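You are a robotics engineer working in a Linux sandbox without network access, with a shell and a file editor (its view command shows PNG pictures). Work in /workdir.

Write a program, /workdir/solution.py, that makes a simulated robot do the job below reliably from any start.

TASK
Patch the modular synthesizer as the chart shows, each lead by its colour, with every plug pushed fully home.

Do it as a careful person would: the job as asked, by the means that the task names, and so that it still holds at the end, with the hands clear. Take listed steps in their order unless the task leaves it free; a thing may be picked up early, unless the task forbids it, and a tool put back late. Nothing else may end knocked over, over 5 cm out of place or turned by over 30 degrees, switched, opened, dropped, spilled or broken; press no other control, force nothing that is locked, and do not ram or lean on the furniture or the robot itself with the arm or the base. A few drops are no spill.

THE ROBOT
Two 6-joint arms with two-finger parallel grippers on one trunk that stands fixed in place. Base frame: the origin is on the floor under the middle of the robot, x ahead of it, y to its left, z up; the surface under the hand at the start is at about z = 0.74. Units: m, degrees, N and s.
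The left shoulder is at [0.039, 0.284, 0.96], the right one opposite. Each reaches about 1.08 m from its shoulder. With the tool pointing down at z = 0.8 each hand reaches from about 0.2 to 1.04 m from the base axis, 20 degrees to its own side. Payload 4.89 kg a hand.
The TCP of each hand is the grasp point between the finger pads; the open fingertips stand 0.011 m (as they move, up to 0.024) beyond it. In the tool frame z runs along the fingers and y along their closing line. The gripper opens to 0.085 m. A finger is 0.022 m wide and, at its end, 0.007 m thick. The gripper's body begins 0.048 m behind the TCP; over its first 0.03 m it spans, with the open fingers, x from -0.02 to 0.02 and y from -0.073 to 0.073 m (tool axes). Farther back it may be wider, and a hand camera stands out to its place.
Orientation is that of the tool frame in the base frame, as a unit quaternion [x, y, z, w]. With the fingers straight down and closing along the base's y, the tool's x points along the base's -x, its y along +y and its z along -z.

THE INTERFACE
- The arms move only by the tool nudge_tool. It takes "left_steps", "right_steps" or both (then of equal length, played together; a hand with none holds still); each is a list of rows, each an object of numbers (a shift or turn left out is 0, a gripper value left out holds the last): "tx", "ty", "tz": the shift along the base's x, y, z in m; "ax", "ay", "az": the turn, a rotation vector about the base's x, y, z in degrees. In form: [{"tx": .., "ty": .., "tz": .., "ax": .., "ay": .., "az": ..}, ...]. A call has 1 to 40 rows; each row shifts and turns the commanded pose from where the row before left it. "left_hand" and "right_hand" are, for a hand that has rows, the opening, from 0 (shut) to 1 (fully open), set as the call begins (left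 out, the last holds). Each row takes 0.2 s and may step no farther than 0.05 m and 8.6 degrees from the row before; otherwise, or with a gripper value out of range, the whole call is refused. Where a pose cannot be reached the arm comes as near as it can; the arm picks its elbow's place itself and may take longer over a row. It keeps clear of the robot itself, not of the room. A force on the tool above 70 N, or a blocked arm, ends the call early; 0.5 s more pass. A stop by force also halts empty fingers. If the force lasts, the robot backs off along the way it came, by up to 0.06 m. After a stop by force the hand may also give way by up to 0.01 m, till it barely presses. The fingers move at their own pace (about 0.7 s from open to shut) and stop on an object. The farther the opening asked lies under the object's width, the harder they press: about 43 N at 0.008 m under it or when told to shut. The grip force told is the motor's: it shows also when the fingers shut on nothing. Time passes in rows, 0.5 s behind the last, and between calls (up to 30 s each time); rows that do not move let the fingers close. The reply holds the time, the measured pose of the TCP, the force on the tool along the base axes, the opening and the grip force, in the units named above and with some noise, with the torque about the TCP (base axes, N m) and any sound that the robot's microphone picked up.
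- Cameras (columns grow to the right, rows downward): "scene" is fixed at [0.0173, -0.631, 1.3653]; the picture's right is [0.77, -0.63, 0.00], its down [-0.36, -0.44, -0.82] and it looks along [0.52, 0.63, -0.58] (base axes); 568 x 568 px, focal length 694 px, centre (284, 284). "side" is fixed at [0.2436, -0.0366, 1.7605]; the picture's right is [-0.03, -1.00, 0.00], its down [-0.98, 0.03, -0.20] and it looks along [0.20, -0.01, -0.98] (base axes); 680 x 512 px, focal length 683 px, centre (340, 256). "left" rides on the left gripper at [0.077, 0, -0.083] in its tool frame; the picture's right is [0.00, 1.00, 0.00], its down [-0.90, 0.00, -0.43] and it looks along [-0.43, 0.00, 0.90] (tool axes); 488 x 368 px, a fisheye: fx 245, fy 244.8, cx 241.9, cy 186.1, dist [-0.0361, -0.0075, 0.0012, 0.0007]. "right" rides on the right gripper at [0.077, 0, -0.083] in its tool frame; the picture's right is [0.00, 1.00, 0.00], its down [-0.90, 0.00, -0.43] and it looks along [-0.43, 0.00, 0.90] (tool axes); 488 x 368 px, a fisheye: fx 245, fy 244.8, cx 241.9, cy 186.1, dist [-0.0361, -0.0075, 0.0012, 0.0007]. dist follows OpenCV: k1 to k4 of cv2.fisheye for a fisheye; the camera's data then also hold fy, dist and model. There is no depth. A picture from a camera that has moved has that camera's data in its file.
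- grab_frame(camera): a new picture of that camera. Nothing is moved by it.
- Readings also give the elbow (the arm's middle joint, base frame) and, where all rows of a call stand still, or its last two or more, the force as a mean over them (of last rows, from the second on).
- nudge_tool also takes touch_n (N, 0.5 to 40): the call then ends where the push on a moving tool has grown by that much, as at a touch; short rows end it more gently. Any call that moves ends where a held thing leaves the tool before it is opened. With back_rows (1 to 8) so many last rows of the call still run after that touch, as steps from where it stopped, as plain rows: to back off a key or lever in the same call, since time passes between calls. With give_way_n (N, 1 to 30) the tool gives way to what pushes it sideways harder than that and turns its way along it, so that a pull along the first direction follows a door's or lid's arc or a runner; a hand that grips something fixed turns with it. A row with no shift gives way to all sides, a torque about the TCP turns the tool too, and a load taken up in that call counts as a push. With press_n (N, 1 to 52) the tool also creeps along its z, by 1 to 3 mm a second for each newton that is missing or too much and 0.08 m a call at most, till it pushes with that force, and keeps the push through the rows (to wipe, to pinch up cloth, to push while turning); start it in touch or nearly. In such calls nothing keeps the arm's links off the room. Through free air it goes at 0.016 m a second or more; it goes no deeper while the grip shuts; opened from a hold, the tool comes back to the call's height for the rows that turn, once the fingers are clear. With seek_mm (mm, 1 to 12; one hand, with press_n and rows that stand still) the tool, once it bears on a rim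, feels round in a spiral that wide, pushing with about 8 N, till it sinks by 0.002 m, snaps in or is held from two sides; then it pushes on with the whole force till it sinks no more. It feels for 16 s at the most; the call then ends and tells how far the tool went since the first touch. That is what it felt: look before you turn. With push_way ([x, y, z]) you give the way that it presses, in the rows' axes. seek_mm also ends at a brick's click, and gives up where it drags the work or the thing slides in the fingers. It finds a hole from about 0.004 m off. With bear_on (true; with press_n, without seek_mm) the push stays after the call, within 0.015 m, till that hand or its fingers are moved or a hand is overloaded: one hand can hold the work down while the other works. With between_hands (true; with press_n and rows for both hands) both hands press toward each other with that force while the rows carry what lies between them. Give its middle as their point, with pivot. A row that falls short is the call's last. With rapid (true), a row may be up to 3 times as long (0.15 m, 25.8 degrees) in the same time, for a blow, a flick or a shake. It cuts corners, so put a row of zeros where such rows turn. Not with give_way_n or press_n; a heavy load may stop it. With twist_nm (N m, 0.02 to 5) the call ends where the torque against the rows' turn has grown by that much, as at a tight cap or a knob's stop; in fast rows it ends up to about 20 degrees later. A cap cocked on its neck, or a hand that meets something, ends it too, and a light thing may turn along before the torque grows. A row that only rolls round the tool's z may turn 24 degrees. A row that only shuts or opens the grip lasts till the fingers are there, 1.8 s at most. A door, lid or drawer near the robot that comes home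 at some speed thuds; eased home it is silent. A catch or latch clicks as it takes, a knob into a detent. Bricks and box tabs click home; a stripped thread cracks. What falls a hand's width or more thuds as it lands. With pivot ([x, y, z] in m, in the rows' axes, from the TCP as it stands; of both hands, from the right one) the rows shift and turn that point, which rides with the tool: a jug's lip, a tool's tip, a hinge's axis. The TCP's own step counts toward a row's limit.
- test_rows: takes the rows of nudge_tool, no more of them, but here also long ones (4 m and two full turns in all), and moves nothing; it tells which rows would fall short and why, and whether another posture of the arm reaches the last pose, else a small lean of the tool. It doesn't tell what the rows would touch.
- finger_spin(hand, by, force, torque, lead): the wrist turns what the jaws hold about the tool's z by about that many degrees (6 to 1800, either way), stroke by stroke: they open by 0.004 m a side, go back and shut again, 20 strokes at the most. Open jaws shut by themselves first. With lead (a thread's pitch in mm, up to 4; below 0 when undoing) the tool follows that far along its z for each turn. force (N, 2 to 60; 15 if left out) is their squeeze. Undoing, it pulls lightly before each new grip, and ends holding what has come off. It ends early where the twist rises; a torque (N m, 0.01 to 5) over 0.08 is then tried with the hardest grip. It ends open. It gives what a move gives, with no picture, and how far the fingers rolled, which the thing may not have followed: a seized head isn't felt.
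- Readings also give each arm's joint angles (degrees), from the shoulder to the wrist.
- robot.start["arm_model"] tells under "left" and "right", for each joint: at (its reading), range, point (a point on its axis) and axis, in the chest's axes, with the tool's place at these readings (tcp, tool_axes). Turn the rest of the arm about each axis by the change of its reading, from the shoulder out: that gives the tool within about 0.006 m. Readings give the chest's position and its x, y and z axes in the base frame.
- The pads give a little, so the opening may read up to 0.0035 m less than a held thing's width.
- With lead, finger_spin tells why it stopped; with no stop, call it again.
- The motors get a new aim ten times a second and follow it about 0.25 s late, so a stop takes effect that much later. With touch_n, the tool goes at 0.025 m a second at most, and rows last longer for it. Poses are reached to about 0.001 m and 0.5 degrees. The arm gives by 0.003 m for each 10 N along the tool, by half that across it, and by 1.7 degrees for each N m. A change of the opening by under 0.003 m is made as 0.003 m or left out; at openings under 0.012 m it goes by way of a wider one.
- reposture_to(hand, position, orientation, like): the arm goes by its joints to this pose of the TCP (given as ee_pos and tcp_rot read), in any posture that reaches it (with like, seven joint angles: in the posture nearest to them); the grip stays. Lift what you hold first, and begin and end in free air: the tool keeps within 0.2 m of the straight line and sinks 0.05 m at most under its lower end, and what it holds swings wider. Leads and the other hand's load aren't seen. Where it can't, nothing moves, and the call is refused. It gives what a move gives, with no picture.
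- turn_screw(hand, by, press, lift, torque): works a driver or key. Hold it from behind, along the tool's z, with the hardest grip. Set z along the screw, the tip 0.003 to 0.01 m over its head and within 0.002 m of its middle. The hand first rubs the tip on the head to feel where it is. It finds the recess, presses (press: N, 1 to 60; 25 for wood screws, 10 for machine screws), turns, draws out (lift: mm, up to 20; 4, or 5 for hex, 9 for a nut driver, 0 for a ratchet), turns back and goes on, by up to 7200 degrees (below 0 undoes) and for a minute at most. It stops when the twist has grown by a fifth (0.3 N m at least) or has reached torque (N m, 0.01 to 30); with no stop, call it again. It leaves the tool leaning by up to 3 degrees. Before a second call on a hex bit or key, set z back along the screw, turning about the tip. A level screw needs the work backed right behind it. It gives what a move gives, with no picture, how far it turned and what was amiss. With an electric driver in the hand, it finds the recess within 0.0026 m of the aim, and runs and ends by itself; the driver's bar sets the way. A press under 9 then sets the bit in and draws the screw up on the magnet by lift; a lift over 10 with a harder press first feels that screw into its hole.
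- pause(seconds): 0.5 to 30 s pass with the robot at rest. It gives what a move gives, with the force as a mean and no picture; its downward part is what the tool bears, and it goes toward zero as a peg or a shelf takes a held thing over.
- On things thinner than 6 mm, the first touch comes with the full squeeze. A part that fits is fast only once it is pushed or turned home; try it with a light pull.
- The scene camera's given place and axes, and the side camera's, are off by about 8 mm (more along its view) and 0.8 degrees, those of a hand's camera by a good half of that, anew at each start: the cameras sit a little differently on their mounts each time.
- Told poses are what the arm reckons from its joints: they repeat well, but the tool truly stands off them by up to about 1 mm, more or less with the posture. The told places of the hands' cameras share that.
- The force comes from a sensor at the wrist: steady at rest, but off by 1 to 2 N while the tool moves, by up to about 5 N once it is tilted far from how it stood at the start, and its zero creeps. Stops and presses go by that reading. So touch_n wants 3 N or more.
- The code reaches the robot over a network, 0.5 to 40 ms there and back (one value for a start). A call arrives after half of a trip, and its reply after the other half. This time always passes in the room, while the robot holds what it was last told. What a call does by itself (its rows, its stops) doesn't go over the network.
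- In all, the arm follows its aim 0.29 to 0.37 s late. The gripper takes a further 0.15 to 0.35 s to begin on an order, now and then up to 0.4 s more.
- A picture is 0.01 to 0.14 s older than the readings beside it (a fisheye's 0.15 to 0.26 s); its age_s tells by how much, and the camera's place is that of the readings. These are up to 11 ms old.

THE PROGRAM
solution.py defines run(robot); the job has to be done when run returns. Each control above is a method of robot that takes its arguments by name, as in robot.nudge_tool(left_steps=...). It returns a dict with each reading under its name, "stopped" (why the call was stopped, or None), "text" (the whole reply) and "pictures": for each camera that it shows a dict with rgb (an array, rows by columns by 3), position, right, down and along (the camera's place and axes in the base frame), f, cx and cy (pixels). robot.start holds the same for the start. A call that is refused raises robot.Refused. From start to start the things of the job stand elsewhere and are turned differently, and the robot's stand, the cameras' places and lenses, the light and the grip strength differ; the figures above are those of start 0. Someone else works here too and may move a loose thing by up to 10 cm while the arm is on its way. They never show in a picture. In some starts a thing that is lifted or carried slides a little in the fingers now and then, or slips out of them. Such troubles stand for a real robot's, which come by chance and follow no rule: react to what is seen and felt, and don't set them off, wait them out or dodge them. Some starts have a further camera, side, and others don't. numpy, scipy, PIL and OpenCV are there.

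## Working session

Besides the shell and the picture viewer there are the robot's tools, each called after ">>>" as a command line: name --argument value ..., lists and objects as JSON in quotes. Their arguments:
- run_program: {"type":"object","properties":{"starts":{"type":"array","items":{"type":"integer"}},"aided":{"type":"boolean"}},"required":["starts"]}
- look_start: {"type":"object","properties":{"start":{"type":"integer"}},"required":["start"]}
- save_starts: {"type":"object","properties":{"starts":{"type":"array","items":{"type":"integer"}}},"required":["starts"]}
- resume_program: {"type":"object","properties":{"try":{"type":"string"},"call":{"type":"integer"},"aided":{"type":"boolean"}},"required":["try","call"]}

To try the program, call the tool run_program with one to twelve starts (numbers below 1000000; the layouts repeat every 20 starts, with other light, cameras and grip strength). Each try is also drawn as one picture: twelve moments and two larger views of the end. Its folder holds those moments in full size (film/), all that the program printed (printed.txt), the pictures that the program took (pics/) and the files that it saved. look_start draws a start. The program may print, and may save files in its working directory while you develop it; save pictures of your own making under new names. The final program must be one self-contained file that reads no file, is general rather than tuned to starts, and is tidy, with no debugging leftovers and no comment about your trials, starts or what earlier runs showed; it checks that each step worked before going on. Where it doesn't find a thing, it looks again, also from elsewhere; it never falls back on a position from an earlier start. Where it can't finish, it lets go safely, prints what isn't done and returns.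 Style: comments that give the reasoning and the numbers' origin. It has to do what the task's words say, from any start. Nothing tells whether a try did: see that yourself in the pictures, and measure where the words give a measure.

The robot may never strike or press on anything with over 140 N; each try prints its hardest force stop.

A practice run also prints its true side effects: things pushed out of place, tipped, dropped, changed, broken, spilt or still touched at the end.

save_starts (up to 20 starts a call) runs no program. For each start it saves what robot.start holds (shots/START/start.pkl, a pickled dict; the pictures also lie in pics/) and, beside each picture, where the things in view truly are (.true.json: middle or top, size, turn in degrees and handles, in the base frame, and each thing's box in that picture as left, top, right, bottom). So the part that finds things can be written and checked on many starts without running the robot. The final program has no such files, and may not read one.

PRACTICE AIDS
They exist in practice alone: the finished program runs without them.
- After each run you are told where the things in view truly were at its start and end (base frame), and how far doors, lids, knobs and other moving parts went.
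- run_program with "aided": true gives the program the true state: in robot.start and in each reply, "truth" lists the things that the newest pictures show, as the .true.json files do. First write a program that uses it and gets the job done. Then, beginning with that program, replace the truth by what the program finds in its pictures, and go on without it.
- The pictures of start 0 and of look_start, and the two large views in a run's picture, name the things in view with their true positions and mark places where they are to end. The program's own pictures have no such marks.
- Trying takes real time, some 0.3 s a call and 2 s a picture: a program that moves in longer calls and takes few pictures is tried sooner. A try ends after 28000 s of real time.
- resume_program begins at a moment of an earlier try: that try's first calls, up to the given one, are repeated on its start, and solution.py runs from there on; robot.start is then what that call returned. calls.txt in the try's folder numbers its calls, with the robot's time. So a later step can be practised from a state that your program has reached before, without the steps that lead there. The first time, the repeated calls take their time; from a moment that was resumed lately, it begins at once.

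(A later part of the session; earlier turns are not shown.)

```bash
cd /workdir && cat src/f_*.py src/g_*.py
```

```text
# ---------------------------------------------------------------------- hands

class Trouble(Exception):
    """A step did not work; the caller looks again and starts over from the present state."""


STILL = {"tx": 0.0}
NARROW = 0.030          # opening that passes between two plugs 40 mm apart
WIDE = 0.045            # opening for a plug that sways in the air
RETREAT = 0.06          # drawn back this far, the fingertips are clear of a plug and its cord
SELF_GAP = 0.021        # the robot refuses to bring its own parts closer than about 2 cm
CAMERA, CAMERA_AXIS = np.array([0.077, 0, -0.083]), np.array([-0.43, 0, 0.90])      # in the tool frame


def as_rows(start, points, axes):
    """The rows of nudge_tool that lead from `start` through these poses.

    The robot rounds rows to 0.1 mm and 0.01 degrees, so each row makes up for the last one's rounding.
    """
    (p, R), rows = start, []
    for point, turned in zip(points, axes):
        shift, twist = np.round(point - p, 4), np.round(Rotation.from_matrix(turned @ R.T).as_rotvec(degrees=True), 2)
        p, R = p + shift, turn(np.radians(twist)) @ R
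        rows.append(dict(zip(("tx", "ty", "tz", "ax", "ay", "az"), map(float, (*shift, *twist)))))
    return rows


class Hands:
    """Both arms: their pictures, what they hold, and moves that are checked before and after."""

    def __init__(self, robot):
        self.robot, self.reading = robot, robot.start
        chest = np.array(robot.start["chest position"])
        self.arms = {hand: Arm(robot.start["arm_model"][hand], chest) for hand in HANDS}
        self.lenses = {hand: Lens(robot.start["pictures"][hand]) for hand in HANDS}
        self.held = {}                      # hand: its plug, in the tool frame
        self.room = None                    # unknown until the first pictures
        self.fixtures = NO_SPHERES          # spheres round the plugs that are in

    def pose(self, hand):
        return np.array(self.reading[hand + "_ee_pos"]), Rotation.from_quat(self.reading[hand + "_tcp_rot"]).as_matrix()

    def width(self, hand):
        return float(np.clip(self.reading[hand + "_width"], 0, FULL_OPEN))

    def force(self, hand):
        """The mean force on the tool over the still rows that end every move."""
        return np.array(self.reading.get(hand + "_mean force", self.reading[hand + "_contact_force"]))

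    def look(self, hand):
        picture = self.robot.grab_frame(camera=hand)["pictures"][hand]
        p, R = self.pose(OTHER[hand])
        links = self.arms[OTHER[hand]].solve(p[None], R[None])[1][0]
        grippers = {h: self.pose(h) + (self.width(h),) for h in HANDS}
        return View(hand, picture, self.lenses[hand], grippers, np.nan_to_num(links))

    # ---- checking

    def margins(self, paths, width=None, pins=True, avoid=NO_SPHERES):
        """For each step of the hands' paths {hand: (points, axes)}, the room to spare in metres."""
        bodies, spare = {}, np.inf
        for hand in HANDS:
            points, axes = paths.get(hand) or [part[None] for part in self.pose(hand)]
            opening = width if width and hand in paths else self.width(hand)
            joints, links = self.arms[hand].solve(points, axes)
            body = np.concatenate([np.nan_to_num(links), placed(gripper_spheres(opening), points, axes)], 1)
            tips = finger_points(opening)
            if pins and hand in self.held:
                tips = np.concatenate([tips, chain(self.held[hand].tip, self.held[hand].face, 0.0, 2)])
            tips = placed(tips, points, axes)
            bodies[hand] = np.concatenate([body, tips[:, ::3]], 1)
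            if hand in paths:
                # A joint's last 5 degrees are left alone; each further degree counts as 2 mm.
                spare = np.minimum(spare, (self.arms[hand].slack(joints) - 5) * 0.002)
                spare = np.minimum(spare, sphere_gaps(body[:, FROM_WRIST], body[:, UPPER_ARM]).min(1) - SELF_GAP)
                spare = np.minimum(spare, self.room_for(body).min(1) - 0.004)
                spare = np.minimum(spare, self.room_for(tips).min(1))
                spare = np.minimum(spare, sphere_gaps(bodies[hand], avoid).min(1))
        return np.minimum(spare, sphere_gaps(*bodies.values()).min(-1) - SELF_GAP)

    def room_for(self, spheres):
        if self.room is None:       # nothing on the table is taller than the chart
            return spheres[..., 2] - spheres[..., 3] - np.where(spheres[..., 0] > 0.2, 1.01, TABLE_Z)
        return np.minimum(self.room.clearance(spheres), sphere_gaps(spheres, self.fixtures))

    def in_reach(self, ways):
        """Ask the robot, which also knows the shape of its trunk, about the ways {hand: poses}, in up to 40 rows."""
        rows = {}
        for hand, way in ways.items():
            start = self.pose(hand)
            legs = [poses_between(a, b, min(40 // len(way), 8)) for a, b in zip([start] + way, way)]
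            rows[hand + "_steps"] = as_rows(start, *map(np.concatenate, zip(*legs)))
        return "fall short" not in self.robot.test_rows(**rows)["text"]

    def can_follow(self, hand, way):
        return self.margins({hand: poses_along(self.pose(hand), way, 0.02, 8)}).min() > 0 and self.in_reach({hand: way})

    def route(self, hand, goal, width=None, beyond=(), avoid=NO_SPHERES):
        """Poses that lead to the goal, as directly as the room allows, or None.

        The poses `beyond` the goal must be in reach from there as well.
        """
        (p0, R0), (p1, R1) = self.pose(hand), goal
        ends = self.margins({hand: (np.array([p0, p1]), np.array([R0, R1]))}, width, avoid=avoid)
        if ends[1] < 0:
            return None
        ways, asked = [[]], []
        for z in (max(p0[2], p1[2]), max(p0[2], p1[2]) + 0.07, 1.08, 1.16):
            up, over = np.append(p0[:2], z), np.append(p1[:2], z)
            own_side = np.array([0.40, 0.34 * SIDE[hand], z])
            ways += [[(up, R0), (over, R1)], [(up, R0), ((up + over) / 2, aim(0, 0)), (over, R1)],
                     [(up, R0), (own_side, aim(0, 0)), (over, R1)], [(up, aim(0, 0)), (over, R1)]]
        # Keep 2 cm clear on the way, except close to an end that is itself tighter. As a last
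        # resort, use up the allowances that the margins contain.
        for wish, pardon in ((0.02, 0.002), (0.005, 0.002), (0.0, 0.006)):
            for k, way in enumerate(ways):
                points, axes = poses_along((p0, R0), way + [goal], 0.02, 4)
                need = np.minimum.reduce([end - pardon + 0.1 * np.linalg.norm(points - p, axis=1) for end, p in zip(ends, (p0, p1))])
                if k in asked or len(asked) == 4:
                    continue
                if (self.margins({hand: (points, axes)}, width, avoid=avoid) >= np.minimum(need, wish)).all():
                    if self.in_reach({hand: way + [goal, *beyond]}):
                        return way + [goal]
                    asked.append(k)
        return None

    # ---- moving

    def play(self, paths, widths=None, still=2, **options):
        """Send the paths as rows, with still rows behind them so that pictures and forces are settled.

        Rows count from the measured pose, so each move also takes out the last one's error.
        """
        rows = {hand: as_rows(self.pose(hand), *path) + [STILL] * still for hand, path in paths.items()}
        options.update({hand + "_hand": width / FULL_OPEN for hand, width in (widths or {}).items()})
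        for first in range(0, max(map(len, rows.values())), 40):
            self.reading = self.robot.nudge_tool(**{h + "_steps": r[first:first + 40] for h, r in rows.items()}, **options)
            if self.reading["stopped"] or "out of reach" in self.reading["text"]:
                break
        if "left the tool" in (self.reading["stopped"] or ""):     # give the fingers time to show which hand it was
            self.reading = self.robot.pause(seconds=1.0)
        lost = [hand for hand in self.held if self.width(hand) < 0.008]     # a barrel reads 0.012, its cord 0.004
        for hand in lost:
            del self.held[hand]
        if lost:
            raise Trouble(f"the plug slipped out of the {lost[0]} hand")

    def arrived(self, hand, goal):
        p, R = self.pose(hand)
        return np.linalg.norm(p - goal[0]) < 0.005 and Rotation.from_matrix(R @ goal[1].T).magnitude() < 0.05

    def travel(self, paths, widths=None, **options):
        """Play paths through free air, and make sure that the hands came to their ends."""
        self.play(paths, widths, **options)
        for hand, (points, axes) in paths.items():
            if self.reading["stopped"] or not self.arrived(hand, (points[-1], axes[-1])):
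                raise Trouble(f"the {hand} hand fell short ({self.reading['stopped'] or 'out of reach'})")

    def follow(self, hand, way, width=None, step=0.04):
        self.travel({hand: poses_along(self.pose(hand), way, step, 8)}, width and {hand: width})

    def go(self, hand, goals, width=None, beyond=(), avoid=NO_SPHERES):
        """Move to the first of the goals that can be reached; False if there is none."""
        for goal in goals:
            way = self.route(hand, goal, width, beyond, avoid)
            if way:
                self.follow(hand, way, width)
                return True
        return False

    def must_go(self, hand, goals, width=None):
        if not self.go(hand, goals, width):
            raise Trouble(f"no free way for the {hand} hand")

    def in_step(self, goals):
        count = max(len(poses_along(self.pose(hand), [goals[hand]], 0.03, 6)[0]) for hand in HANDS)
        return {hand: poses_between(self.pose(hand), goals[hand], count) for hand in HANDS}

    def go_together(self, goals, beyond=None):
        """Move both hands straight and in step, so that a lead between them stays slack; False if there is no room.

        The points `beyond` the goals must be in reach from there as well. A cord that has got
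        round a gripper comes taut; then the hands go back and the lower one lets go of it.
        """
        starts, paths = {hand: self.pose(hand) for hand in HANDS}, self.in_step(goals)
        spare = self.margins(paths)
        ways = {hand: [goals[hand]] + ([(beyond[hand], goals[hand][1])] if beyond else []) for hand in HANDS}
        if spare[-1] < 0 or spare.min() < min(spare[0], 0) or not self.in_reach(ways):
            return False
        try:
            self.travel(paths, touch_n=10)      # turning the hand alone shifts the reading by up to 5 N
        except Trouble:
            if self.held and self.reading["stopped"] and "left the tool" not in self.reading["stopped"]:
                self.travel(self.in_step(starts))
                self.let_go(min(self.held, key=lambda hand: starts[hand][0][2]), WIDE)
            raise
        return True

    def shift(self, hand, by, step, **options):
        p, R = self.pose(hand)
        self.play({hand: poses_along((p, R), [(p + by, R)], step, 8)}, **options)

    def wait(self, hand, seconds, width=None):
        p, R = self.pose(hand)
        self.play({hand: (p[None], R[None])}, None if width is None else {hand: width}, still=round(seconds / 0.2))

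    def release(self, hand, width):
        self.held.pop(hand, None)
        self.wait(hand, 1.0, width)

    def let_go(self, hand, width=NARROW):
        """Open the hand and draw it back along its fingers, so that no cord stays between them."""
        self.release(hand, width)
        self.shift(hand, -RETREAT * self.pose(hand)[1][:, 2], 0.015)


def viewpoint(target, yaw, lean, distance):
    """A tool pose whose camera has the target 13 degrees off the tool's z, well clear of the fingers."""
    R = aim(yaw, lean)
    sight = np.array([-np.sin(np.radians(13)), 0, np.cos(np.radians(13))])
    return target - R @ (distance * sight + CAMERA), R


# --------------------------------------------------------------------- grasps
# A grasp is told by its slant, the angle from the fingers to the pin. At 45 degrees a lying
# plug can be taken from above and later stood upright without the hand touching the panel.

BEST_SLANT = 45
APPROACH = 0.045
PAD = np.array([[-0.011, finger_reach(0.012) - 0.038], [0.011, finger_reach(0.012)]])   # (x, z) of its corners


def plug_in_pads(slant, depth):
    """A plug in the tool frame: the pads' far corner `depth` beyond its axis, 3 mm of barrel left free."""
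    a = np.radians(slant)
    pin, inward = np.array([np.sin(a), 0, np.cos(a)]), np.array([-np.cos(a), 0, np.sin(a)]) * np.sign(slant)
    corners = np.array([[x, 0, PAD[1, 1]] for x in PAD[:, 0]])
    deepest = corners[(corners @ inward).argmax()]
    # Fingers that lean back from the pin end up over the barrel's middle.
    ahead = max(((corners - deepest) @ pin).max() + 0.004, 0.008)
    return Plug(deepest - depth * inward + ahead * pin, -pin), inward


def slant_of(plug):
    return np.degrees(np.arctan2(-plug.back[0], -plug.back[2]))


def gripped_length(plug):
    """How much of the barrel of a plug, given in the tool frame, lies between the pads."""
    axis = (plug.face + np.arange(0.0005, BARREL_LENGTH, 0.001)[:, None] * plug.back)[:, ::2]
    return 0.001 * ((axis > PAD[0]) & (axis < PAD[1])).all(1).sum()


def fit_to_insert(plug):
    """Whether a plug, given in the tool frame, can be pushed home as it is held."""
    free = min((np.array([x, 0, PAD[1, 1]]) - plug.face) @ plug.back for x in PAD[:, 0])
    return 30 < slant_of(plug) < 58 and gripped_length(plug) > 0.006 and free > 0.001


def grasps(hands, hand, plug, wish, width):
    """The free grasps of a plug, best first, as (cost, pose, way in, plug as it will be held).

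    `wish` is the best way in. A hand may also come in skewed, to keep its knuckles off a
    bottle: the closing pads turn the plug into line.
    """
    roll, skew = (np.radians(g).reshape(-1, 1) for g in np.meshgrid(np.arange(-90, 91, 15), np.arange(-20, 21, 10)))
    ways_in = turn(roll * plug.back) @ unit(wish - (wish @ plug.back) * plug.back)
    backs = turn(skew * ways_in) @ plug.back
    frames = np.stack([backs, ways_in, np.cross(backs, ways_in)], -1)
    found = []
    for slant, awkward in ((BEST_SLANT, 0.0), (53, 0.2), (70, 1.0), (90, 1.0), (115, 1.3), (135, 1.6),
                           (-45, 1.6), (-90, 1.4), (-135, 1.8)):
        for depth in (0.011, 0.008, 0.005, 0.004):
            own, inward = plug_in_pads(slant, depth)
            axes = frames @ np.array([own.back, inward, np.cross(own.back, inward)])
            points = plug.middle - axes @ own.middle
            cost = awkward - 60 * depth + 0.6 * np.abs(roll[:, 0]) + np.abs(skew[:, 0])
            above_table = placed(finger_points(width), points, axes)[..., 2].min(1) > TABLE_Z
            found += [(cost[k], (points[k], axes[k]), ways_in[k], own) for k in np.flatnonzero(above_table)]
    found = sorted(found, key=lambda grasp: grasp[0])[:300]
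    if not found:
        return []
    points, axes, ways_in = map(np.array, zip(*[pose + (way_in,) for _, pose, way_in, _ in found]))
    closed, near, outside = (hands.margins({hand: (points - out * ways_in, axes)}, width) for out in (0, 0.012, APPROACH))
    # The fingertips all but graze the table, so room to spare is rewarded a little way out.
    roomy = np.minimum(np.minimum(near, outside), 0.012)
    free = [(grasp[0] - 50 * room,) + grasp[1:] for grasp, room, gap in zip(found, roomy, closed) if min(room, gap) > 0]
    return sorted(free, key=lambda grasp: grasp[0])


def upright(own, yaw, tip):
    """The tool pose, facing `yaw`, that stands a held plug upright with its tip at `tip`."""
    R = aim(yaw, slant_of(own))
    return tip - R @ own.tip, R


def in_clear_view(points, p, R):
    """Whether the camera of a hand at this pose has the points in its picture, beside its fingers and their plug."""
    sight = np.einsum("...i,...ij->...j", unit(points - p - R @ CAMERA), R)
    return (sight @ CAMERA_AXIS > 0.62) & (np.abs(sight[..., 1]) > 0.25)


def body_evidence(view, colour, faces, backs, from_side):
    """For stacks of poses: the colour that the barrel and relief cover, less the plain background that they cover.

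    Dark parts count neither way, nor do those behind a finger, where the cord may cross in front.
    """
    if ("body", colour) not in view.cache:
        share, clear = coloured(view, colour), cv2.dilate(view.free_range(), np.ones((3, 3))) > 0.3
        view.cache["body", colour] = (share - (1 - share) * ramp(view.rgb.max(-1), 0.4, 0.6) * clear).astype(np.float32)
    s, a = np.array([(s, a) for s in np.arange(0.001, 0.042, 0.002) for a in np.arange(-0.005, 0.006, 0.002)
                     if abs(a) < np.interp(s, [0.0239, 0.024, 0.035], [0.006, 0.0045, 0.0029])], np.float32).T[..., None]
    rounding = np.sqrt(1 - (a / BARREL_RADIUS) ** 2) * (2 * s / BARREL_LENGTH - 1) * (s < BARREL_LENGTH)
    across, along, bulge = picture_axes(view, faces, backs)
    points = faces[:, None] + s * backs[:, None] + a * across[:, None] + rounding * (bulge * along)[:, None]
    length = np.abs((backs * along).sum(-1)) + 0.3 * bulge[:, 0] / BARREL_RADIUS
    distance = np.linalg.norm(faces + BARREL_LENGTH / 2 * backs - view.eye, axis=1)
    evidence = view.sample(view.cache["body", colour], points) * (view.sees(points) if from_side else 1)
    return length * (distance.mean() / distance) ** 2 * evidence.mean(1)


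def pin_evidence(view, colour, faces, backs):
    """For stacks of poses: near 1 where an edge runs along each side of the bare metal pin; below 0 on a cord."""
    if "slope" not in view.cache:
        down, right = np.gradient(np.log(cv2.GaussianBlur(view.rgb.mean(-1), (0, 0), 0.7) + 0.15))
        view.cache["slope"] = (np.dstack([right, down]) / (np.hypot(right, down) + 0.06)[..., None]).astype(np.float32)
    across = picture_axes(view, faces, backs)[0]
    axis = faces[:, None] - np.linspace(0.003, PIN_LENGTH - 0.002, 7)[:, None] * backs[:, None]
    along = unit(view.pixel(axis[:, 0]) - view.pixel(axis[:, -1]))[:, None]
    edges = []
    for side in (-PIN_RADIUS, PIN_RADIUS):
        slope = view.sample(view.cache["slope"], axis + side * across[:, None])
        edges.append(np.abs((slope * along[..., ::-1] * [1, -1]).sum(-1)) - np.abs((slope * along).sum(-1)))
    cord = ramp(view.sample(coloured(view, colour), axis), 0.5, 0.9)
    return ((np.minimum(*edges) + np.mean(edges, axis=0)) / 2 * (1 - cord) - cord).mean(1)


def find_held(views, colour, hand, own):
    """A held plug in the tool frame, sought round where it was.

    It mostly slides and turns in the pads' plane, but the soft pads also let it lean a few
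    degrees out of it. The fingers hide most of the barrel, so the pin settles where the tip is.
    """
    def poses(x):
        backs = turn(x[:, 3:4] * [0, 1, 0]) @ unit(own.back * [1, 0, 1]) + x[:, 4:] * [0, 1, 0]
        return own.middle * [1, 0, 1] + x[:, :3] - BARREL_LENGTH / 2 * backs, unit(backs)

    def score(x):
        faces, backs = poses(x)
        # Between two looks it seldom slides over 4 mm or turns over 12 degrees, but it can.
        moved = (x[:, 0] ** 2 + x[:, 2] ** 2) / 0.004 ** 2 + (x[:, 3] / 0.2) ** 2
        total = -0.02 * np.log1p(moved) - 0.01 * (x[:, 1] / 0.001) ** 2 - 0.01 * (x[:, 4] / 0.05) ** 2
        for view in views:
            p, R, _ = view.grippers[hand]
            placed_plugs = (p + faces @ R.T).astype(np.float32), (backs @ R.T).astype(np.float32)
            total += body_evidence(view, colour, *placed_plugs, view.hand != hand) + 0.2 * pin_evidence(view, colour, *placed_plugs)
        return total

    rough, _ = search(score, np.zeros(5), (0.014, 0, 0.014, 0.84, 0), (0.002, 0.0004, 0.002, 0.12, 0.02))
    best, value = search(score, rough, (0.0024, 0, 0.0024, 0.18, 0.06), (0.0012, 0.001, 0.0012, 0.06, 0.06))
    return Plug(*(v[0] for v in poses(best[None])), value / len(views))
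```

```bash
cd /workdir && sed -n 1,290p src/h_job.py
```

```text
# ------------------------------------------------------------------------ job

HANG_Z = 1.22       # a lead held this high clears the bottles with its lower plug
HOVER = 0.11        # a pin this far over its jack has the jack and the other hand's plug in view
HOME_FORCE = 22.0   # a plug snaps in at about 14 N
ARM_STIFFNESS = 3600.0      # N/m at the most, pushing down with the fingers at 45 degrees
# Yaws of a hand over the panel, inward from its fore-and-aft line. The outer ones serve for
# jacks so near the shoulder that the elbow would fold to its stop.
YAWS = np.array([20, 35, 5, 50, -10, 65, -25, 80, -40, 95, 110])
# A jack draws a pin in from about 1.5 mm off. Further tries aim beside it to cover an error that
# all pictures share, fore and aft first, since only one camera sees that direction.
AIMS = np.concatenate([[np.zeros(3)], 0.0015 * heading(np.array([180, 0, 90, 270])), 0.003 * heading(np.arange(180, 540, 45))])


class Job:
    def __init__(self, robot):
        self.hands = Hands(robot)
        self.synth = self.chart = self.lettering = None
        self.seated = {}        # jack: colour
        self.misses = {}        # jack: failed tries to enter it

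    def jack_top(self, jack):
        return to_base(self.synth, on_panel(jack))

    def yaws(self, hand):
        return self.synth[2] - SIDE[hand] * YAWS

    def mind_plugs(self, but=None):
        """Make the plugs that are in count as obstacles."""
        self.hands.fixtures = np.concatenate([NO_SPHERES] + [
            chain(self.jack_top(jack), self.jack_top(jack) + 0.04 * UP, 0.007, 5) for jack in self.seated if jack != but])

    def park(self, hand):
        self.hands.must_go(hand, [(np.array([x, y * SIDE[hand], 1.10]), aim(0, 0)) for y in (0.52, 0.42) for x in (0.40, 0.32)])

    # ---- looking round

    def overview(self, attempt=0):
        """Six pictures of the table and the chart; those from outside show how low the things at its ends are.

        Each further attempt looks from somewhere else.
        """
        views, shift = [], ((0, 0, 0), (0.05, 0.04, 0.05), (-0.05, -0.04, 0.03))[attempt % 3]
        for x, y, z, yaw, lean in ((0.42, 0.60, 1.08, 90, -5), (0.48, 0.28, 1.05, 0, -20), (0.45, 0.17, 1.10, 0, 20)):
            for hand in HANDS:
                self.hands.must_go(hand, [(np.array([x, y * SIDE[hand], z + up]) + shift, aim(-SIDE[hand] * yaw, lean))
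                                          for up in (0, 0.06, 0.12)], FULL_OPEN)
            views += [self.hands.look(hand) for hand in HANDS]
        return views

    def set_up(self, attempt):
        """Find the synthesizer and the chart, calibrate both cameras and return what the chart says."""
        hands = self.hands
        views = self.overview(attempt)
        for hand in HANDS:
            balance_colours(hands.lenses[hand], [view for view in views if view.hand == hand])
        for view in views:
            view.refresh()
        self.synth, synth_score = locate(views[2:], synth_pattern(), (0.55, 0, 0), (0.25, 0.36, 48))
        self.chart, chart_score = locate(views[2:], chart_pattern(), (0.7, 0, 0), (0.2, 0.36, 40))
        if min(synth_score, chart_score) < 0.5:     # in plain view both score about 0.8
            raise Trouble("did not find the synthesizer and the chart")
        hands.room = Room(views, self.synth, self.chart)
        for hand in HANDS:
            views += self.calibrate(hand)
        for view in views:
            view.refresh()
        self.chart, _ = locate(views[2:6], chart_pattern(), self.chart, (0.015, 0.015, 8))
        patch = read_chart(views, self.chart)
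        if not patch:
            raise Trouble("could not read the chart")
        return patch

    def calibrate(self, hand):
        """Find how the camera sits on its mount, from the jacks' rings seen from six sides."""
        self.park(OTHER[hand])
        middle, views = to_base(self.synth, [-0.025, 0, PANEL_HEIGHT]), []
        for yaw, lean in ((0, -25), (60, -10), (0, 15), (-35, 40), (-85, 25), (-85, -15)):
            if self.hands.go(hand, [viewpoint(middle, self.synth[2] + SIDE[hand] * yaw, lean + more, distance)
                                    for more in (0, 15) for distance in (0.23, 0.28)]):
                views.append(self.hands.look(hand))
        if len(views) < 4:
            raise Trouble(f"no room for the {hand} hand to look at the panel")
        self.synth, _ = locate(views, synth_pattern(), self.synth, (0.12, 0.12, 24))
        for reach in (0.022, 0.006, 0.004):
            self.synth, agree = fit_panel(views, self.synth, JACKS, reach, [self.hands.lenses[hand]])
            for view in views:
                view.refresh()
        if agree < 0.75 * len(JACKS) * len(views):
            raise Trouble(f"the {hand} camera did not make out the jacks")
        self.hands.room.synth, self.lettering = self.synth, Lettering(views, self.synth)
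        return views

    def track_synth(self, views):
        """Find the synthesizer again, in case it was moved, and refine its place on the empty jacks."""
        rough, _ = locate(views, synth_pattern(), self.synth, (0.12, 0.12, 24))
        place, score = max((self.lettering.locate(views, middle) for middle in (self.synth, rough)), key=lambda found: found[1])
        if score > 0.27:        # the right place scores about 0.5, the best wrong one 0.2
            empty = [jack for jack in JACKS if jack not in self.seated]
            self.synth = self.hands.room.synth = fit_panel(views, place, empty, 0.003)[0]
            self.mind_plugs()

    def survey(self, attempt):
        """Look at the whole table afresh, since anything loose may have been moved."""
        views = self.overview(attempt)
        self.track_synth(views[2:])
        place, score = locate(views[2:], chart_pattern(), self.chart, (0.12, 0.12, 16))
        if score > likeness(views[2:], chart_pattern(), self.chart[None])[0] + 0.15:
            self.chart = place
        self.hands.room = Room(views, self.synth, self.chart)
        return views

    # ---- taking a lead

    def take(self, hand, colour, plug, options, width, stand_off=APPROACH, avoid=NO_SPHERES):
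        """Close the hand on a plug, after a last look from just outside the grasp. Returns the force read there.

        The hand keeps out of the spheres to `avoid` till it is `stand_off` from the grasp.
        """
        hands = self.hands
        for _, (p, R), way_in, own in options[:12] + options[12::8]:
            if hands.go(hand, [(p - stand_off * way_in, R)], width, [(p, R)], avoid):
                break
        else:
            raise Trouble(f"no free way to the {colour} plug")
        if stand_off > APPROACH:
            hands.follow(hand, [(p - APPROACH * way_in, R)], step=0.015)
        # A hanging plug creeps by some millimetres as its cord relaxes.
        steps = np.stack(np.meshgrid(np.arange(-8, 9), np.arange(-8, 9)), -1).reshape(-1, 2)
        drifts = 0.001 * steps @ np.linalg.svd(way_in[None])[2][1:]
        scores = plug_score([hands.look(hand)], colour, plug.face + drifts, np.tile(plug.back, (len(drifts), 1)))
        best = (scores - 0.04 * np.linalg.norm(steps, axis=1)).argmax()
        if scores[best] > 0.35:
            if steps[best].any():
                hands.shift(hand, drifts[best], 0.01)
            rest = hands.force(hand)
            hands.shift(hand, APPROACH * way_in, 0.005, touch_n=8)
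            hands.wait(hand, 1.0, 0.0)
            if 0.010 < hands.width(hand) < 0.014:
                hands.held[hand] = own
                return rest
            hands.release(hand, width)
        hands.shift(hand, p - stand_off * way_in - hands.pose(hand)[0], 0.01)
        raise Trouble(f"the {hand} hand missed the {colour} plug" if scores[best] > 0.35 else f"the {colour} plug has moved")

    def pick(self, colour, attempt):
        """Find a loose plug of this colour, take it and lift it."""
        hands = self.hands
        views = self.survey(attempt)
        # A lead that slipped may lie on the panel, on a block or in the other leads' loops.
        rough = [plug for plug in find_plugs(views, colour, (0.1, -0.7, TABLE_Z + 0.002), (0.9, 0.7, TABLE_Z + (0.17 if attempt else 0.07)))
                 if to_own(self.chart, plug.middle)[0] < 0 or abs(to_own(self.chart, plug.middle)[1]) > CHART_HALF_WIDTH]
        for guess in rough[:3]:
            near = "left" if guess.middle[1] > 0 else "right"
            self.park(OTHER[near])
            close = []
            for yaw, lean in ((-70, 5), (70, 5), (0, -35)):
                if hands.go(near, [viewpoint(guess.middle, yaw + 20 * (attempt % 3), lean, d) for d in (0.2, 0.24, 0.28, 0.33)], NARROW):
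                    close.append(hands.look(near))
            plugs = [settled(plug) for plug in find_plugs(close, colour, guess.middle - [0.12, 0.12, 0.02], guess.middle + [0.12, 0.12, 0.03])
                     if plug.score > (0.8 if attempt < 2 else 0.55)]
            hands.room = Room(views + close, self.synth, self.chart)
            for hand in (near, OTHER[near]):
                self.park(OTHER[hand])
                choices = [(options[0][0] + 5 * crowding(close, plug) - 3 * plug.score, plug, options)
                           for plug in plugs for options in [grasps(hands, hand, plug, -UP, NARROW)] if options]
                if choices:
                    # After a failure the other plug gets its turn.
                    _, plug, options = sorted(choices, key=lambda choice: choice[0])[attempt % len(choices)]
                    return self.lift(hand, self.take(hand, colour, plug, options, NARROW))
        raise Trouble(f"found no {colour} plug to take")

    def draw_up(self, hand, rest, limit):
        """Raise a held plug in 2 cm steps till its lead hangs free; False if the cord holds it back with `limit` newtons."""
        hands, (p, R) = self.hands, self.hands.pose(hand)
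        goals = [(np.append(p[:2] + share * (self.hang_pose(hand)[0] - p)[:2], z), axes)
                 for share in (0, 0.5, 1) for axes in (R, aim(0, 0)) for z in (HANG_Z - 0.06, HANG_Z - 0.1)]
        way = next(filter(None, (hands.route(hand, goal) for goal in goals)), None)
        if not way:
            raise Trouble(f"no free way up for the {hand} hand")
        for pose in zip(*poses_along((p, R), way, 0.02, 6)):
            hands.follow(hand, [pose])
            if np.linalg.norm(hands.force(hand) - rest) > limit:
                return False
        return True

    def draw_aside(self, hand, start):
        """Pull a plug that was taken at `start` flat along the case and out past its nearer end, as far as there is room."""
        hands, (_, R) = self.hands, self.hands.pose(hand)
        back, left, height = to_own(self.synth, start)
        for out in np.arange(0.24, 0.05, -0.03):
            for rise in (0.03, 0.06, 0.09):
                for b in np.linspace(back, np.clip(back, -SYNTH_HALF[0], SYNTH_HALF[0]), 3):
                    end = to_base(self.synth, [b, left + np.copysign(out, left), height + rise])
                    way = [(start + 0.03 * UP, R), (end, R)]
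                    if hands.can_follow(hand, way):
                        hands.follow(hand, way[:1])
                        return hands.shift(hand, end - way[0][0], 0.005, touch_n=14)

    def lift(self, hand, rest):
        """Raise a lead; `rest` is the force that the hand reads with nothing pulling.

        A cord that is caught under the case comes out at about 7 N. Pulled upward, that levers
        the plug out of the fingers; pulled to the front, it swings the case round.
        """
        start = self.hands.pose(hand)[0]
        if not self.draw_up(hand, rest, 2.5):
            self.draw_aside(hand, start)
            if not self.draw_up(hand, rest, 11):
                self.put_down()
                raise Trouble("the cord is caught")

    def hang_pose(self, hand, out=0.03, below=0.0, yaw=50):
        """A pose high in front of the synthesizer, `out` to the hand's own side and facing `yaw` inward."""
        x = np.clip(self.synth[0] - 0.17, 0.35, 0.42)
        return np.array([x, out * SIDE[hand], HANG_Z - below]), aim(-yaw * SIDE[hand], BEST_SLANT)

    def hang(self, hand):
        """Hold a lead up by one plug, in front of the synthesizer."""
        self.park(OTHER[hand])
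        if self.hands.pose(hand)[0][2] < HANG_Z - 0.11:
            self.lift(hand, self.hands.force(hand))
        self.hands.must_go(hand, [self.hang_pose(hand)])

    def hand_over(self, holder):
        """With a plug in each hand, lower the other hand's to where it will hang and let it go there."""
        hands, other = self.hands, OTHER[holder]
        for out, below, yaw in ((0.09, 0.12, 35), (0.11, 0.12, 35), (0.11, 0.16, 60), (0.11, 0.08, 10)):
            if hands.go_together({hand: self.hang_pose(hand, out, below, yaw) for hand in HANDS}):
                break
        for out, below in ((0.06, 0.2), (0.08, 0.16)):
            if hands.go_together({holder: self.hang_pose(holder), other: self.hang_pose(other, out, below, 35)}):
                break
        self.hands.let_go(other, WIDE)

    def take_hanging(self, hand, colour, attempt):
        """Take the plug that hangs from the other hand.

        The cord keeps some of its last bend, so it may bow out by 7 cm and the plug may point
        any way; end-on it is not recognised.
        """
        hands, views = self.hands, []
        top = hands.pose(OTHER[hand])[0] + 0.025 * heading(50 * SIDE[hand])
        guess = top + 0.025 * heading(50 * SIDE[hand]) - 0.25 * UP
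        for yaw in (105, 35, 70, 130, 0):
            if not hands.go(hand, [viewpoint(guess, -SIDE[hand] * yaw, lean, d) for lean in (48, 60, 75) for d in (0.27, 0.24)],
                            WIDE, avoid=chain(top, top - 0.25 * UP, 0.08, 9)):
                continue
            hands.wait(hand, 2.0)
            views.append(hands.look(hand))
            plugs = find_plugs(views, colour, guess - 0.11, guess + 0.11)
            if plugs and plugs[0].score > (0.8 if len(views) < 4 else 0.55):
                options = grasps(hands, hand, plugs[0], heading(-SIDE[hand] * (55, 95, 25)[attempt % 3]), WIDE)
                # The cord must rise clear of the gripper's back, or it gets round the gripper.
                rising = unit(top - plugs[0].middle)
                options.sort(key=lambda grasp: grasp[0] + 4 * max(0.7 + rising @ grasp[1][1][:, 0], 0))
                return self.take(hand, colour, plugs[0], options, WIDE, 0.1, chain(top, plugs[0].middle, 0.05, 12))
        raise Trouble(f"saw no {colour} plug hanging")

    def withdraw(self, hand):
        """Leave a plug that is in: back out of the cords' loops, then shut the fingers, since open ones hook a cord."""
        hands = self.hands
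        hands.let_go(hand)
        p, R = hands.pose(hand)
        ways = [[(p - back * R[:, 2] + up * UP, R)] for back, up in ((0.09, 0), (0.05, 0.04), (0.02, 0.06))]
        for way in ways:
            if hands.can_follow(hand, way):
                hands.follow(hand, way, step=0.02)
                break
        hands.wait(hand, 1.0, 0.0)
        if hands.width(hand) > 0.001:       # they shut on a cord
            hands.let_go(hand)

    def put_down(self):
        """Lower whatever plug is held to the table and let it go there."""
        hands = self.hands
        if len(hands.held) == 2:
            self.hand_over("left")
        for hand in list(hands.held):
            self.park(OTHER[hand])
            p, R = hands.pose(hand)
            front = to_base(self.synth, [-0.13, np.clip(to_own(self.synth, p)[1], -0.1, 0.1), 0])
            hands.go(hand, [(np.append(spot[:2], TABLE_Z + z), axes) for z in (0.05, 0.09) for spot in (p, front) for axes in (R, aim(0, 0))])
            self.hands.let_go(hand, WIDE)

    def grip_at(self, hand, jack):
        """Close the hand on the plug that stands in a jack; False if there is none."""
        hands, own = self.hands, plug_in_pads(BEST_SLANT, 0.011)[0]
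```

```bash
cd /workdir && sed -n 290,545p src/h_job.py; cat src/z_dev.py; cat build.sh
```

```text
        hands, own = self.hands, plug_in_pads(BEST_SLANT, 0.011)[0]
        self.mind_plugs(but=jack)
        for yaw in self.yaws(hand):
            p, R = upright(own, yaw, self.jack_top(jack) + (0.002 - PIN_LENGTH) * UP)
            if hands.margins({hand: (p[None], R[None])}, NARROW)[0] > 0 and hands.go(hand, [(p - 0.09 * R[:, 2], R)], NARROW, [(p, R)]):
                break
        else:
            raise Trouble("no free way to a plug in the panel")
        hands.shift(hand, 0.09 * R[:, 2], 0.005, touch_n=8)
        hands.wait(hand, 1.0, 0.0)
        if hands.width(hand) < 0.010:
            self.withdraw(hand)
            return False
        hands.held[hand] = own
        return True

    def unplug(self, hand, jack):
        """Draw a plug out of its jack, which takes about 7 N: less than the synthesizer weighs."""
        gripped = self.grip_at(hand, jack)
        del self.seated[jack]
        if gripped:
            self.hands.shift(hand, 0.03 * UP, 0.002)

    # ---- plugging in

    def stances(self, hand, jack):
        """Poses for both hands, best first, with this hand's pin over a jack and room to push it home.

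        The other hand stands near enough to keep a lead between them slack, and its camera
        sees the pin from the side, clear of its own fingers. Once its own plug is in, it keeps
        above the loops and away from the cord that rises from that plug.
        """
        hands, other, own = self.hands, OTHER[hand], self.hands.held[hand]
        k, j, bearing, apart = (g.ravel() for g in np.meshgrid(*[np.arange(len(YAWS))] * 2, (90, 70, 110, 50), (0.15, 0.18, 0.21)))
        tip = self.jack_top(jack) + HOVER * UP
        p, R = upright(own, self.yaws(hand)[k], tip)
        q, Q = p + apart[:, None] * heading(self.synth[2] + SIDE[other] * bearing), aim(self.yaws(other)[j], BEST_SLANT)
        if other in hands.held:
            fits = apart < 0.2
        else:
            q = q + 0.04 * UP
            fits = np.linalg.norm((q - self.jack_top(list(self.seated)[-1]))[:, :2], axis=1) > 0.07
        sideways = np.abs((unit(tip - q - Q @ CAMERA) * R[:, :, 1]).sum(1))
        use = np.flatnonzero(fits & in_clear_view(tip, q, Q) & (sideways > 0.55))
        p, R, q, Q = p[use], R[use], q[use], Q[use]
        home = p - (HOVER + PIN_LENGTH) * UP
        spare = np.minimum.reduce([hands.margins({hand: (points, R), other: (q, Q)}, pins=points is p)
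                                   for points in (p, (p + home) / 2, home, home - RETREAT * R[:, :, 2])])
        cost = (0.1 * k + 0.04 * j + 10 * apart + 0.01 * np.abs(bearing - 90) - sideways)[use] - 30 * np.minimum(spare, 0.01)
        return [{hand: (p[n], R[n]), other: (q[n], Q[n])} for n in np.argsort(cost) if spare[n] > 0]

    def hover(self, hand, jack):
        """Take up a stance over a jack; after every three misses another one, whose errors will differ."""
        hands, other, stances = self.hands, OTHER[hand], self.stances(hand, jack)
        first = 7 * (self.misses.get(jack, 0) // 3) % max(len(stances), 1)
        stances = stances[first:] + stances[:first]
        for stance in stances[:6] + stances[6:60:4]:
            if hands.go_together(stance, {hand: stance[hand][0] - (HOVER + PIN_LENGTH) * UP, other: stance[other][0]}):
                return
        # An empty hand need not keep in step, and can go round.
        if stances and other not in hands.held:
            self.park(other)
            if hands.go(hand, [stances[0][hand]]) and hands.go(other, [stances[0][other]]):
                return
        raise Trouble("no room for both hands over the panel")

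    def check_grips(self, colour, inserting):
        """Look with both cameras at the panel, and at how each plug that both can see sits in its hand."""
        hands = self.hands
        views = [hands.look(hand) for hand in HANDS]
        self.track_synth(views)
        for hand, own in list(hands.held.items()):
            if hand == inserting or in_clear_view(own.carried(*hands.pose(hand)).middle, *hands.pose(OTHER[hand])):
                hands.held[hand] = find_held(views, colour, hand, own)

    def press(self, hand, jack, rest):
        """Push down in 2 mm steps till the plug is home or its pin bears on the panel; True if it snapped in."""
        hands, snapped = self.hands, False
        for _ in range(20):
            force = (hands.force(hand) - rest)[2]
            depth = self.jack_top(jack)[2] - hands.held[hand].carried(*hands.pose(hand)).tip[2]
            snapped |= "snap" in hands.reading["text"]
            if force > (HOME_FORCE if depth > 0.0025 else 9) or depth > PIN_LENGTH + 0.008:
                break
            hands.shift(hand, -0.002 * UP, 0.001)
        # Ease off to a light push and no further, since any pull lifts the plug off its seat.
        for _ in range(2):
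            hands.shift(hand, max((hands.force(hand) - rest)[2] - 3, 0) / ARM_STIFFNESS * UP, 0.002)
        return snapped

    def insert(self, hand, colour, jack):
        """One try to push a plug into its jack. A miss shifts it in the fingers, so the next try looks again."""
        hands, misses = self.hands, self.misses.get(jack, 0)
        own, (_, R) = hands.held[hand], hands.pose(hand)
        yaw = np.degrees(np.arctan2(-R[0, 1], R[1, 1]))
        p, R = upright(own, yaw, self.jack_top(jack) + AIMS[misses % len(AIMS)] + 0.004 * UP)
        hands.follow(hand, [(p + 0.08 * UP, R), (p + 0.012 * UP, R)], step=0.02)
        hands.follow(hand, [(p, R)], step=0.005)
        rest = hands.force(hand)
        hands.shift(hand, -0.007 * UP, 0.002)
        if self.press(hand, jack, rest):
            self.seated[jack] = colour
            self.withdraw(hand)
            self.mind_plugs()
        else:
            self.misses[jack] = misses + 1
            hands.follow(hand, [(p + 0.01 * UP, R)], step=0.004)
            if self.misses[jack] % 7 == 0:      # something is amiss with the grip that the pictures don't show
                hands.follow(hand, [(p + HOVER * UP, R)], step=0.02)
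                self.put_down()

    # ---- the whole patch

    def advance(self, colour, jacks, attempt):
        """Take the next step for one lead, from whatever the hands hold and whatever is plugged in."""
        hands = self.hands
        jack_of = dict(zip(HANDS, jacks))
        waiting = [hand for hand in HANDS if jack_of[hand] not in self.seated]

        def ready():
            return [hand for hand in hands.held if fit_to_insert(hands.held[hand])]

        if set(waiting) <= set(ready()):
            # The poorer grip goes first, while it can still be mended without unplugging.
            hand, place = min(waiting, key=lambda hand: gripped_length(hands.held[hand])), self.synth
            self.hover(hand, jack_of[hand])
            self.check_grips(colour, hand)
            # If the synthesizer was moved, the stance has to be chosen anew.
            if set(waiting) <= set(ready()) and np.abs(self.synth - place)[:2].max() < 0.01:
                self.insert(hand, colour, jack_of[hand])
        elif len(waiting) == 1:
            # The cord is too short to regrip one end while the other is in.
            self.put_down()
            self.survey(attempt)
            self.park(waiting[0])
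            self.unplug(OTHER[waiting[0]], jack_of[OTHER[waiting[0]]])
        elif not hands.held:
            self.pick(colour, attempt)
        else:
            holder = (ready() or list(hands.held))[0]
            if OTHER[holder] in hands.held:
                self.hand_over(holder)
            self.hang(holder)
            self.take_hanging(OTHER[holder], colour, attempt)

    def patch(self, colour, jacks):
        """Plug in one lead, which takes four steps if nothing goes wrong."""
        troubles = 0
        for _ in range(60):
            if all(jack in self.seated for jack in jacks) or troubles == 12:
                break
            try:
                self.advance(colour, jacks, troubles)
            except Trouble as trouble:
                print(f"{colour} lead: {trouble}")
                troubles += 1
                for hand in HANDS:      # fingers that lost a plug may still have its cord
                    if hand not in self.hands.held and 0.001 < self.hands.width(hand) < 0.02:
                        self.hands.let_go(hand, WIDE)
                if troubles % 4 == 0:
                    self.put_down()
        self.put_down()

    def inspect(self, attempt):
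        """Look at every plug that should be in. One that is not seen to be home is felt for and pushed again."""
        hands, views = self.hands, []
        self.survey(attempt)
        for hand in HANDS:
            self.park(OTHER[hand])
            for side, yaw in ((0.07, -40), (0.07, -10), (0.03, 20)):
                target = to_base(self.synth, [-0.025, SIDE[hand] * side, PANEL_HEIGHT])
                if hands.go(hand, [viewpoint(target, self.synth[2] + SIDE[hand] * (yaw + more + 10 * attempt), lean, distance)
                                   for distance in (0.26, 0.3) for lean in (35, 20) for more in (0, 15, -15)]):
                    views.append(hands.look(hand))
        if len(views) < 2:
            raise Trouble("no room to look at the plugs")
        self.track_synth(views)
        for jack, colour in reversed(list(self.seated.items())):
            # A plug that has not snapped in stands 4 mm higher; one that has, reads about 1 mm.
            if standing_proud(views, colour, self.jack_top(jack)) > 0.003:
                hand = "left" if jack[0] < 3 else "right"
                self.park(OTHER[hand])
                if self.grip_at(hand, jack):
                    self.press(hand, jack, hands.force(hand))
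                    self.withdraw(hand)
                else:
                    del self.seated[jack]
                self.mind_plugs()


def settled(plug):
    """A plug that is seen within 2.5 mm of lying flat on the table does lie flat."""
    rest = TABLE_Z + BARREL_RADIUS
    if plug.middle[2] > rest + 0.0025 or abs(plug.back[2]) > 0.2:
        return plug
    return Plug(np.append(plug.face[:2], rest), unit(plug.back * [1, 1, 0]), plug.score)


def crowding(views, plug):
    """The share of the spots where the fingers come down beside a plug that some cord covers."""
    across = unit(np.cross(UP, plug.back) + 1e-9)
    spots = np.array([plug.face + s * plug.back + a * side * across - 0.003 * UP
                      for s in np.arange(0.010, 0.03, 0.003) for a in np.arange(0.011, 0.03, 0.002) for side in (-1, 1)])
    covered = [np.max([view.sample(coloured(view, colour), spots) for colour in LEAD_COLOURS], axis=0) for view in views]
    return float((np.median(covered, axis=0) > 0.3).mean())


def standing_proud(views, colour, jack_top):
    """How far the foot of the plug in a jack stands over the panel; infinite if no view shows it."""
    lifts, found = np.arange(-0.006, 0.02, 0.00025), []
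    for view in views:
        toward = turn(np.outer([-0.35, 0, 0.35], UP)) @ unit((view.eye - jack_top) * [1, 1, 0])
        front = jack_top + BARREL_RADIUS * toward + lifts[:, None, None] * UP
        shares = {c: view.sample(coloured(view, c), front).mean(1) for c in LEAD_COLOURS}
        own = shares.pop(colour)
        if own[lifts > 0.012].mean() > 0.6 and np.max(list(shares.values())) < 0.45:      # else another lead is in the way
            # The foot is the sharpest edge where the colour sets in; edges below the panel are its print.
            edge = np.linalg.norm(ndimage.gaussian_filter1d(view.sample(view.rgb, front).mean(1), 3, 0, order=1), axis=1)
            found.append(lifts[(edge * ndimage.gaussian_filter1d(own, 12, order=1) * (lifts > -0.0015)).argmax()])
    return sorted(found)[(len(found) - 1) // 2] if found else np.inf     # a foot in shadow reads too high


def run(robot):
    job, patch, checked = Job(robot), None, False
    try:
        for attempt in range(4):
            try:
                patch = patch or job.set_up(attempt)
                # The rear row comes first, while no plug stands in front of it.
                for colour, jacks in sorted(patch.items(), key=lambda item: [row for _, row in item[1]].count("front")):
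                    job.patch(colour, jacks)
                job.inspect(attempt)
                checked = len(job.seated) == 2 * len(patch)
                if checked:
                    break
            except Trouble as trouble:
                print(trouble)
        job.put_down()
        for hand in HANDS:
            job.park(hand)
    except (Trouble, robot.Refused) as trouble:
        print(f"stopped: {trouble}")
        for hand in list(job.hands.held):
            job.hands.release(hand, WIDE)
    if checked:
        print("Done: every lead is patched as the chart shows and was seen to be home.")
    elif patch:
        left = [colour for colour, jacks in patch.items() if any(jack not in job.seated for jack in jacks)]
        print("Not done: " + (f"these leads are not in: {', '.join(left)}." if left else "not every plug was seen to be home."))
    else:
        print("Not done: no lead is patched, since the synthesizer or the chart could not be made out.")


# ---- development wrapper (never part of the final program)
_SAID=[]; _print=print; _FULL=open('log.txt','w')
def print(*a,**k):
    t=' '.join(map(str,a)); _FULL.write(t+'\n'); _FULL.flush()
    if not t.startswith((' take','   held','  insert','     ')) and 'as was asked' not in t and t not in _SAID[-4:]: _SAID.append(t); _print(t[:900] if 'Traceback' in t else t[:130])
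import pickle as _pickle, time as _time, traceback as _tb
_LOG=[]; _CALLS=[None]; _LAST=[None]; _TRUTH=[None]
_look=Hands.look
TESTS_COUNT=1
class _Spy:
    def __init__(s,robot): s._r=robot; s.n=0; s.tests=0
    def __getattr__(s,k):
        v=getattr(s._r,k)
        if not callable(v) or k=='Refused': return v
        def f(*a,**kw):
            r=v(*a,**kw)
            if k=='test_rows':
                s.tests+=1; s.n+=TESTS_COUNT
                if TESTS_COUNT: _CALLS.append((k,kw,r))
                return r
            s.n+=1
            _CALLS.append((k,kw,{x:y for x,y in r.items() if x not in('pictures','truth')}))
            if k=='grab_frame': s.last=r; _TRUTH[0]=r.get('truth')
            elif r.get('stopped'): print('   [call %d stopped: %s]'%(s.n,r['stopped'].split(';')[0].replace('stopped in ','').replace('the force on the tool changed by as much','touch')))
            if k!='grab_frame':
                h=[l for l in r['text'].split('\n') if l.startswith('heard')]
                if h and 'snap' not in h[0]: print('   [call %d %s]'%(s.n,h))
            return r
        return f
def _look2(self,hand):
    v=_look(self,hand); _LAST[0]=v; v.index=len(_LOG); v.truth=_TRUTH[0]
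    pic=dict(self.robot.last['pictures'][hand]); pic['rgb']=cv2.imencode('.png',pic['rgb'])[1]
    _LOG.append(dict(hand=hand,picture=pic,grippers=v.grippers,links=v.links,truth=_TRUTH[0],call=self.robot.n,held=dict((h,(q.face,q.back)) for h,q in self.held.items())))
    return v
Hands.look=_look2
def _err(plug,colour,view):
    if not getattr(view,'truth',None): return ''
    c=plug.face+0.0105*plug.back
    T=[t for t in view.truth if t['name']==colour+' plug']
    if not T: return 'no truth'
    t=min(T,key=lambda t:np.linalg.norm(c-t['centre']))
    return 'err %s tilt %.0f/%s'%(((c-t['centre'])*1000).round(1),angle_between(plug.back,UP),t['tilt'])
def _wrap(cls,name,before=None,after=None):
    f=getattr(cls,name) if cls else globals()[name]
    def g(*a,**k):
        if before: before(*a,**k)
        r=f(*a,**k)
        if after: after(r,*a,**k)
        return r
    if cls: setattr(cls,name,g)
    else: globals()[name]=g
_wrap(Job,'take',before=lambda s,hand,colour,plug,options,*a: print(' take c%d v%d'%(s.hands.robot.n,len(_LOG)),colour,hand,plug.face.round(3),'%.2f'%plug.score,_err(plug,colour,_LAST[0]),len(options) and 'cost %.2f slant %.0f skew %.0f'%(options[0][0],slant_of(options[0][3]),angle_between(options[0][1][1]@options[0][3].back,plug.back))))
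_wrap(None,'find_held',after=lambda r,views,colour,hand,own: print('   held v%d'%views[0].index,hand[0],(r.face*1000).round(1),'slant %.0f lat %.0f s %.2f'%(slant_of(r),np.degrees(r.back[1]),r.score),_err(r.carried(*views[0].grippers[hand][:2]),colour,views[-1])))
_OLD=[None]
_wrap(Job,'track_synth',before=lambda s,views:_OLD.__setitem__(0,s.synth),after=lambda r,s,views: (s.synth is _OLD[0] or (abs(s.synth-_OLD[0])>[.002,.002,1]).any()) and print('   MOVED' if s.synth is not _OLD[0] else '   LOST','v%d'%views[0].index,((s.synth-_OLD[0])*[1000,1000,1]).round(1)))
_wrap(Job,'press',after=lambda r,s,hand,jack,rest: print('     %.1f mm'%(1000*(s.jack_top(jack)[2]-s.hands.held[hand].carried(*s.hands.pose(hand)).tip[2])),r))
_wrap(Job,'draw_aside',after=lambda r,s,hand,start: print('   ASIDE',(s.hands.pose(hand)[0]-start).round(2),s.hands.force(hand)))
_wrap(Job,'draw_up',after=lambda r,s,hand,rest,limit: print('     up' if r else '   CAUGHT','c%d'%s.hands.robot.n,s.hands.pose(hand)[0].round(2),(s.hands.force(hand)-rest).round(1)))
_wrap(None,'standing_proud',after=lambda r,views,colour,top: (print('     proud',colour,r),r>0.003 and print('   PROUD',colour,r,'v%d'%views[0].index)))
_wrap(Job,'insert',before=lambda s,hand,colour,jack: print('  insert c%d'%s.hands.robot.n,hand,jack,'yaw %.0f'%np.degrees(np.arctan2(-s.hands.pose(hand)[1][0,1],s.hands.pose(hand)[1][1,1]))))
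_JOB=[]; _PATCH=[None]
_wrap(None,'read_chart',after=lambda r,*a:_PATCH.__setitem__(0,r))
def _arr(r,s,hand,goal):
    if not r:
        p,R=s.pose(hand); print('   [c%d short'%s.robot.n,[l[:200] for l in s.reading['text'].split('\n') if 'reach' in l],hand,'goal',goal[0].round(3),'z',goal[1][:,2].round(2),'off',((p-goal[0])*1000).round(),'%.1f deg'%np.degrees(Rotation.from_matrix(R@goal[1].T).magnitude()),'J',np.round(s.reading[hand+'_joint angles']),']')
_wrap(Hands,'arrived',after=_arr)
_wrap(Job,'__init__',after=lambda r,s,*a:_JOB.append(s))
_SNAPS=[]
def _snap(s,*a):
    H=s.hands
    _SNAPS.append((H.robot.n,dict(job={k:__import__('copy').deepcopy(v.__dict__ if k=='lettering' else v) for k,v in s.__dict__.items() if k!='hands'},held={h:(q.face,q.back) for h,q in H.held.items()},heights=H.room.heights.astype(np.float16))))
_wrap(Job,'advance',before=_snap)
_run=run
class _Stop(BaseException): pass
def _stop(): raise _Stop
def run(robot):
    t0=_time.process_time(); spy=_Spy(robot)
    if '_RESUME' in globals(): _resume(spy)
    try: _run(spy)
    except _Stop: pass
    except Exception: print('Traceback',_tb.format_exc()[-400:])
    j=_JOB[-1]
    _T=[(t['centre'][0],t['centre'][1],t['yaw']) for e in _LOG for t in e['truth'] or [] if 'synth' in t['name']]
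    if _T and _T[0]!=_T[-1]: print('synth moved',(np.subtract(_T[-1],_T[0])*[1000,1000,1]).round())
    _Z=[t['centre'][2] for e in _LOG[-6:] for t in e['truth'] or [] if t['name'].endswith('plug')]
    if _Z: print('plug z',min(_Z),max(_Z))
    print('seated',len(j.seated),'pecks',sum(1 for l in open('log.txt') if l.endswith(('mm False\n','mm True\n'))),'takes',sum(1 for l in open('log.txt') if l.startswith(' take')))
    print('calls',spy.n,'cpu %.0f'%(_time.process_time()-t0))
    _pickle.dump(dict(snaps=_SNAPS,start={k:(v if k!='pictures' else {h:dict(v[h],rgb=v[h]['rgb'].shape) for h in HANDS}) for k,v in spy.start.items()},patch=_PATCH[0],calls=_CALLS,log=_LOG,lenses={h:(L.mount,L.gain) for h,L in j.hands.lenses.items()},synth=j.synth,chart=j.chart),open('views.pkl','wb'))

def _resume(spy):
    import base64,zlib
    d=_pickle.loads(zlib.decompress(base64.b64decode(_RESUME)))
    st=dict(d['start']); st['pictures']={h:dict(p,rgb=np.zeros(p['rgb'],np.uint8)) for h,p in st['pictures'].items()}
    st.update({k:v for k,v in spy._r.start.items() if k!='pictures'}); spy.start=st; spy.n=d['call']; _CALLS.extend([None]*d['call']); _PATCH[0]=d['patch']
    def set_up(s,attempt):
        H=s.hands; s.__dict__.update(d['snap']['job']); H.held={h:Plug(*x) for h,x in d['snap']['held'].items()}
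        L=Lettering.__new__(Lettering); L.__dict__.update(s.lettering); s.lettering=L
        for h in HANDS: H.lenses[h].mount,H.lenses[h].gain=d['lenses'][h]
        r=H.room=Room.__new__(Room); r.synth=s.synth; r.heights=d['snap']['heights'].astype(float)
        r.distance=(ndimage.distance_transform_edt(np.arange(GRID_SHAPE[2])*CELL>r.heights[...,None])-0.5)*CELL
        s.mind_plugs(); return d['patch']
    Job.set_up=set_up
#!/bin/sh
# build.sh [dev]: concatenate src into solution.py
cd /workdir
cat src/[a-h]_*.py > solution.py
[ "$1" = dev ] && cat src/z_dev.py >> solution.py
python3 -c "import ast;ast.parse(open('solution.py').read())" && wc -l solution.py
```

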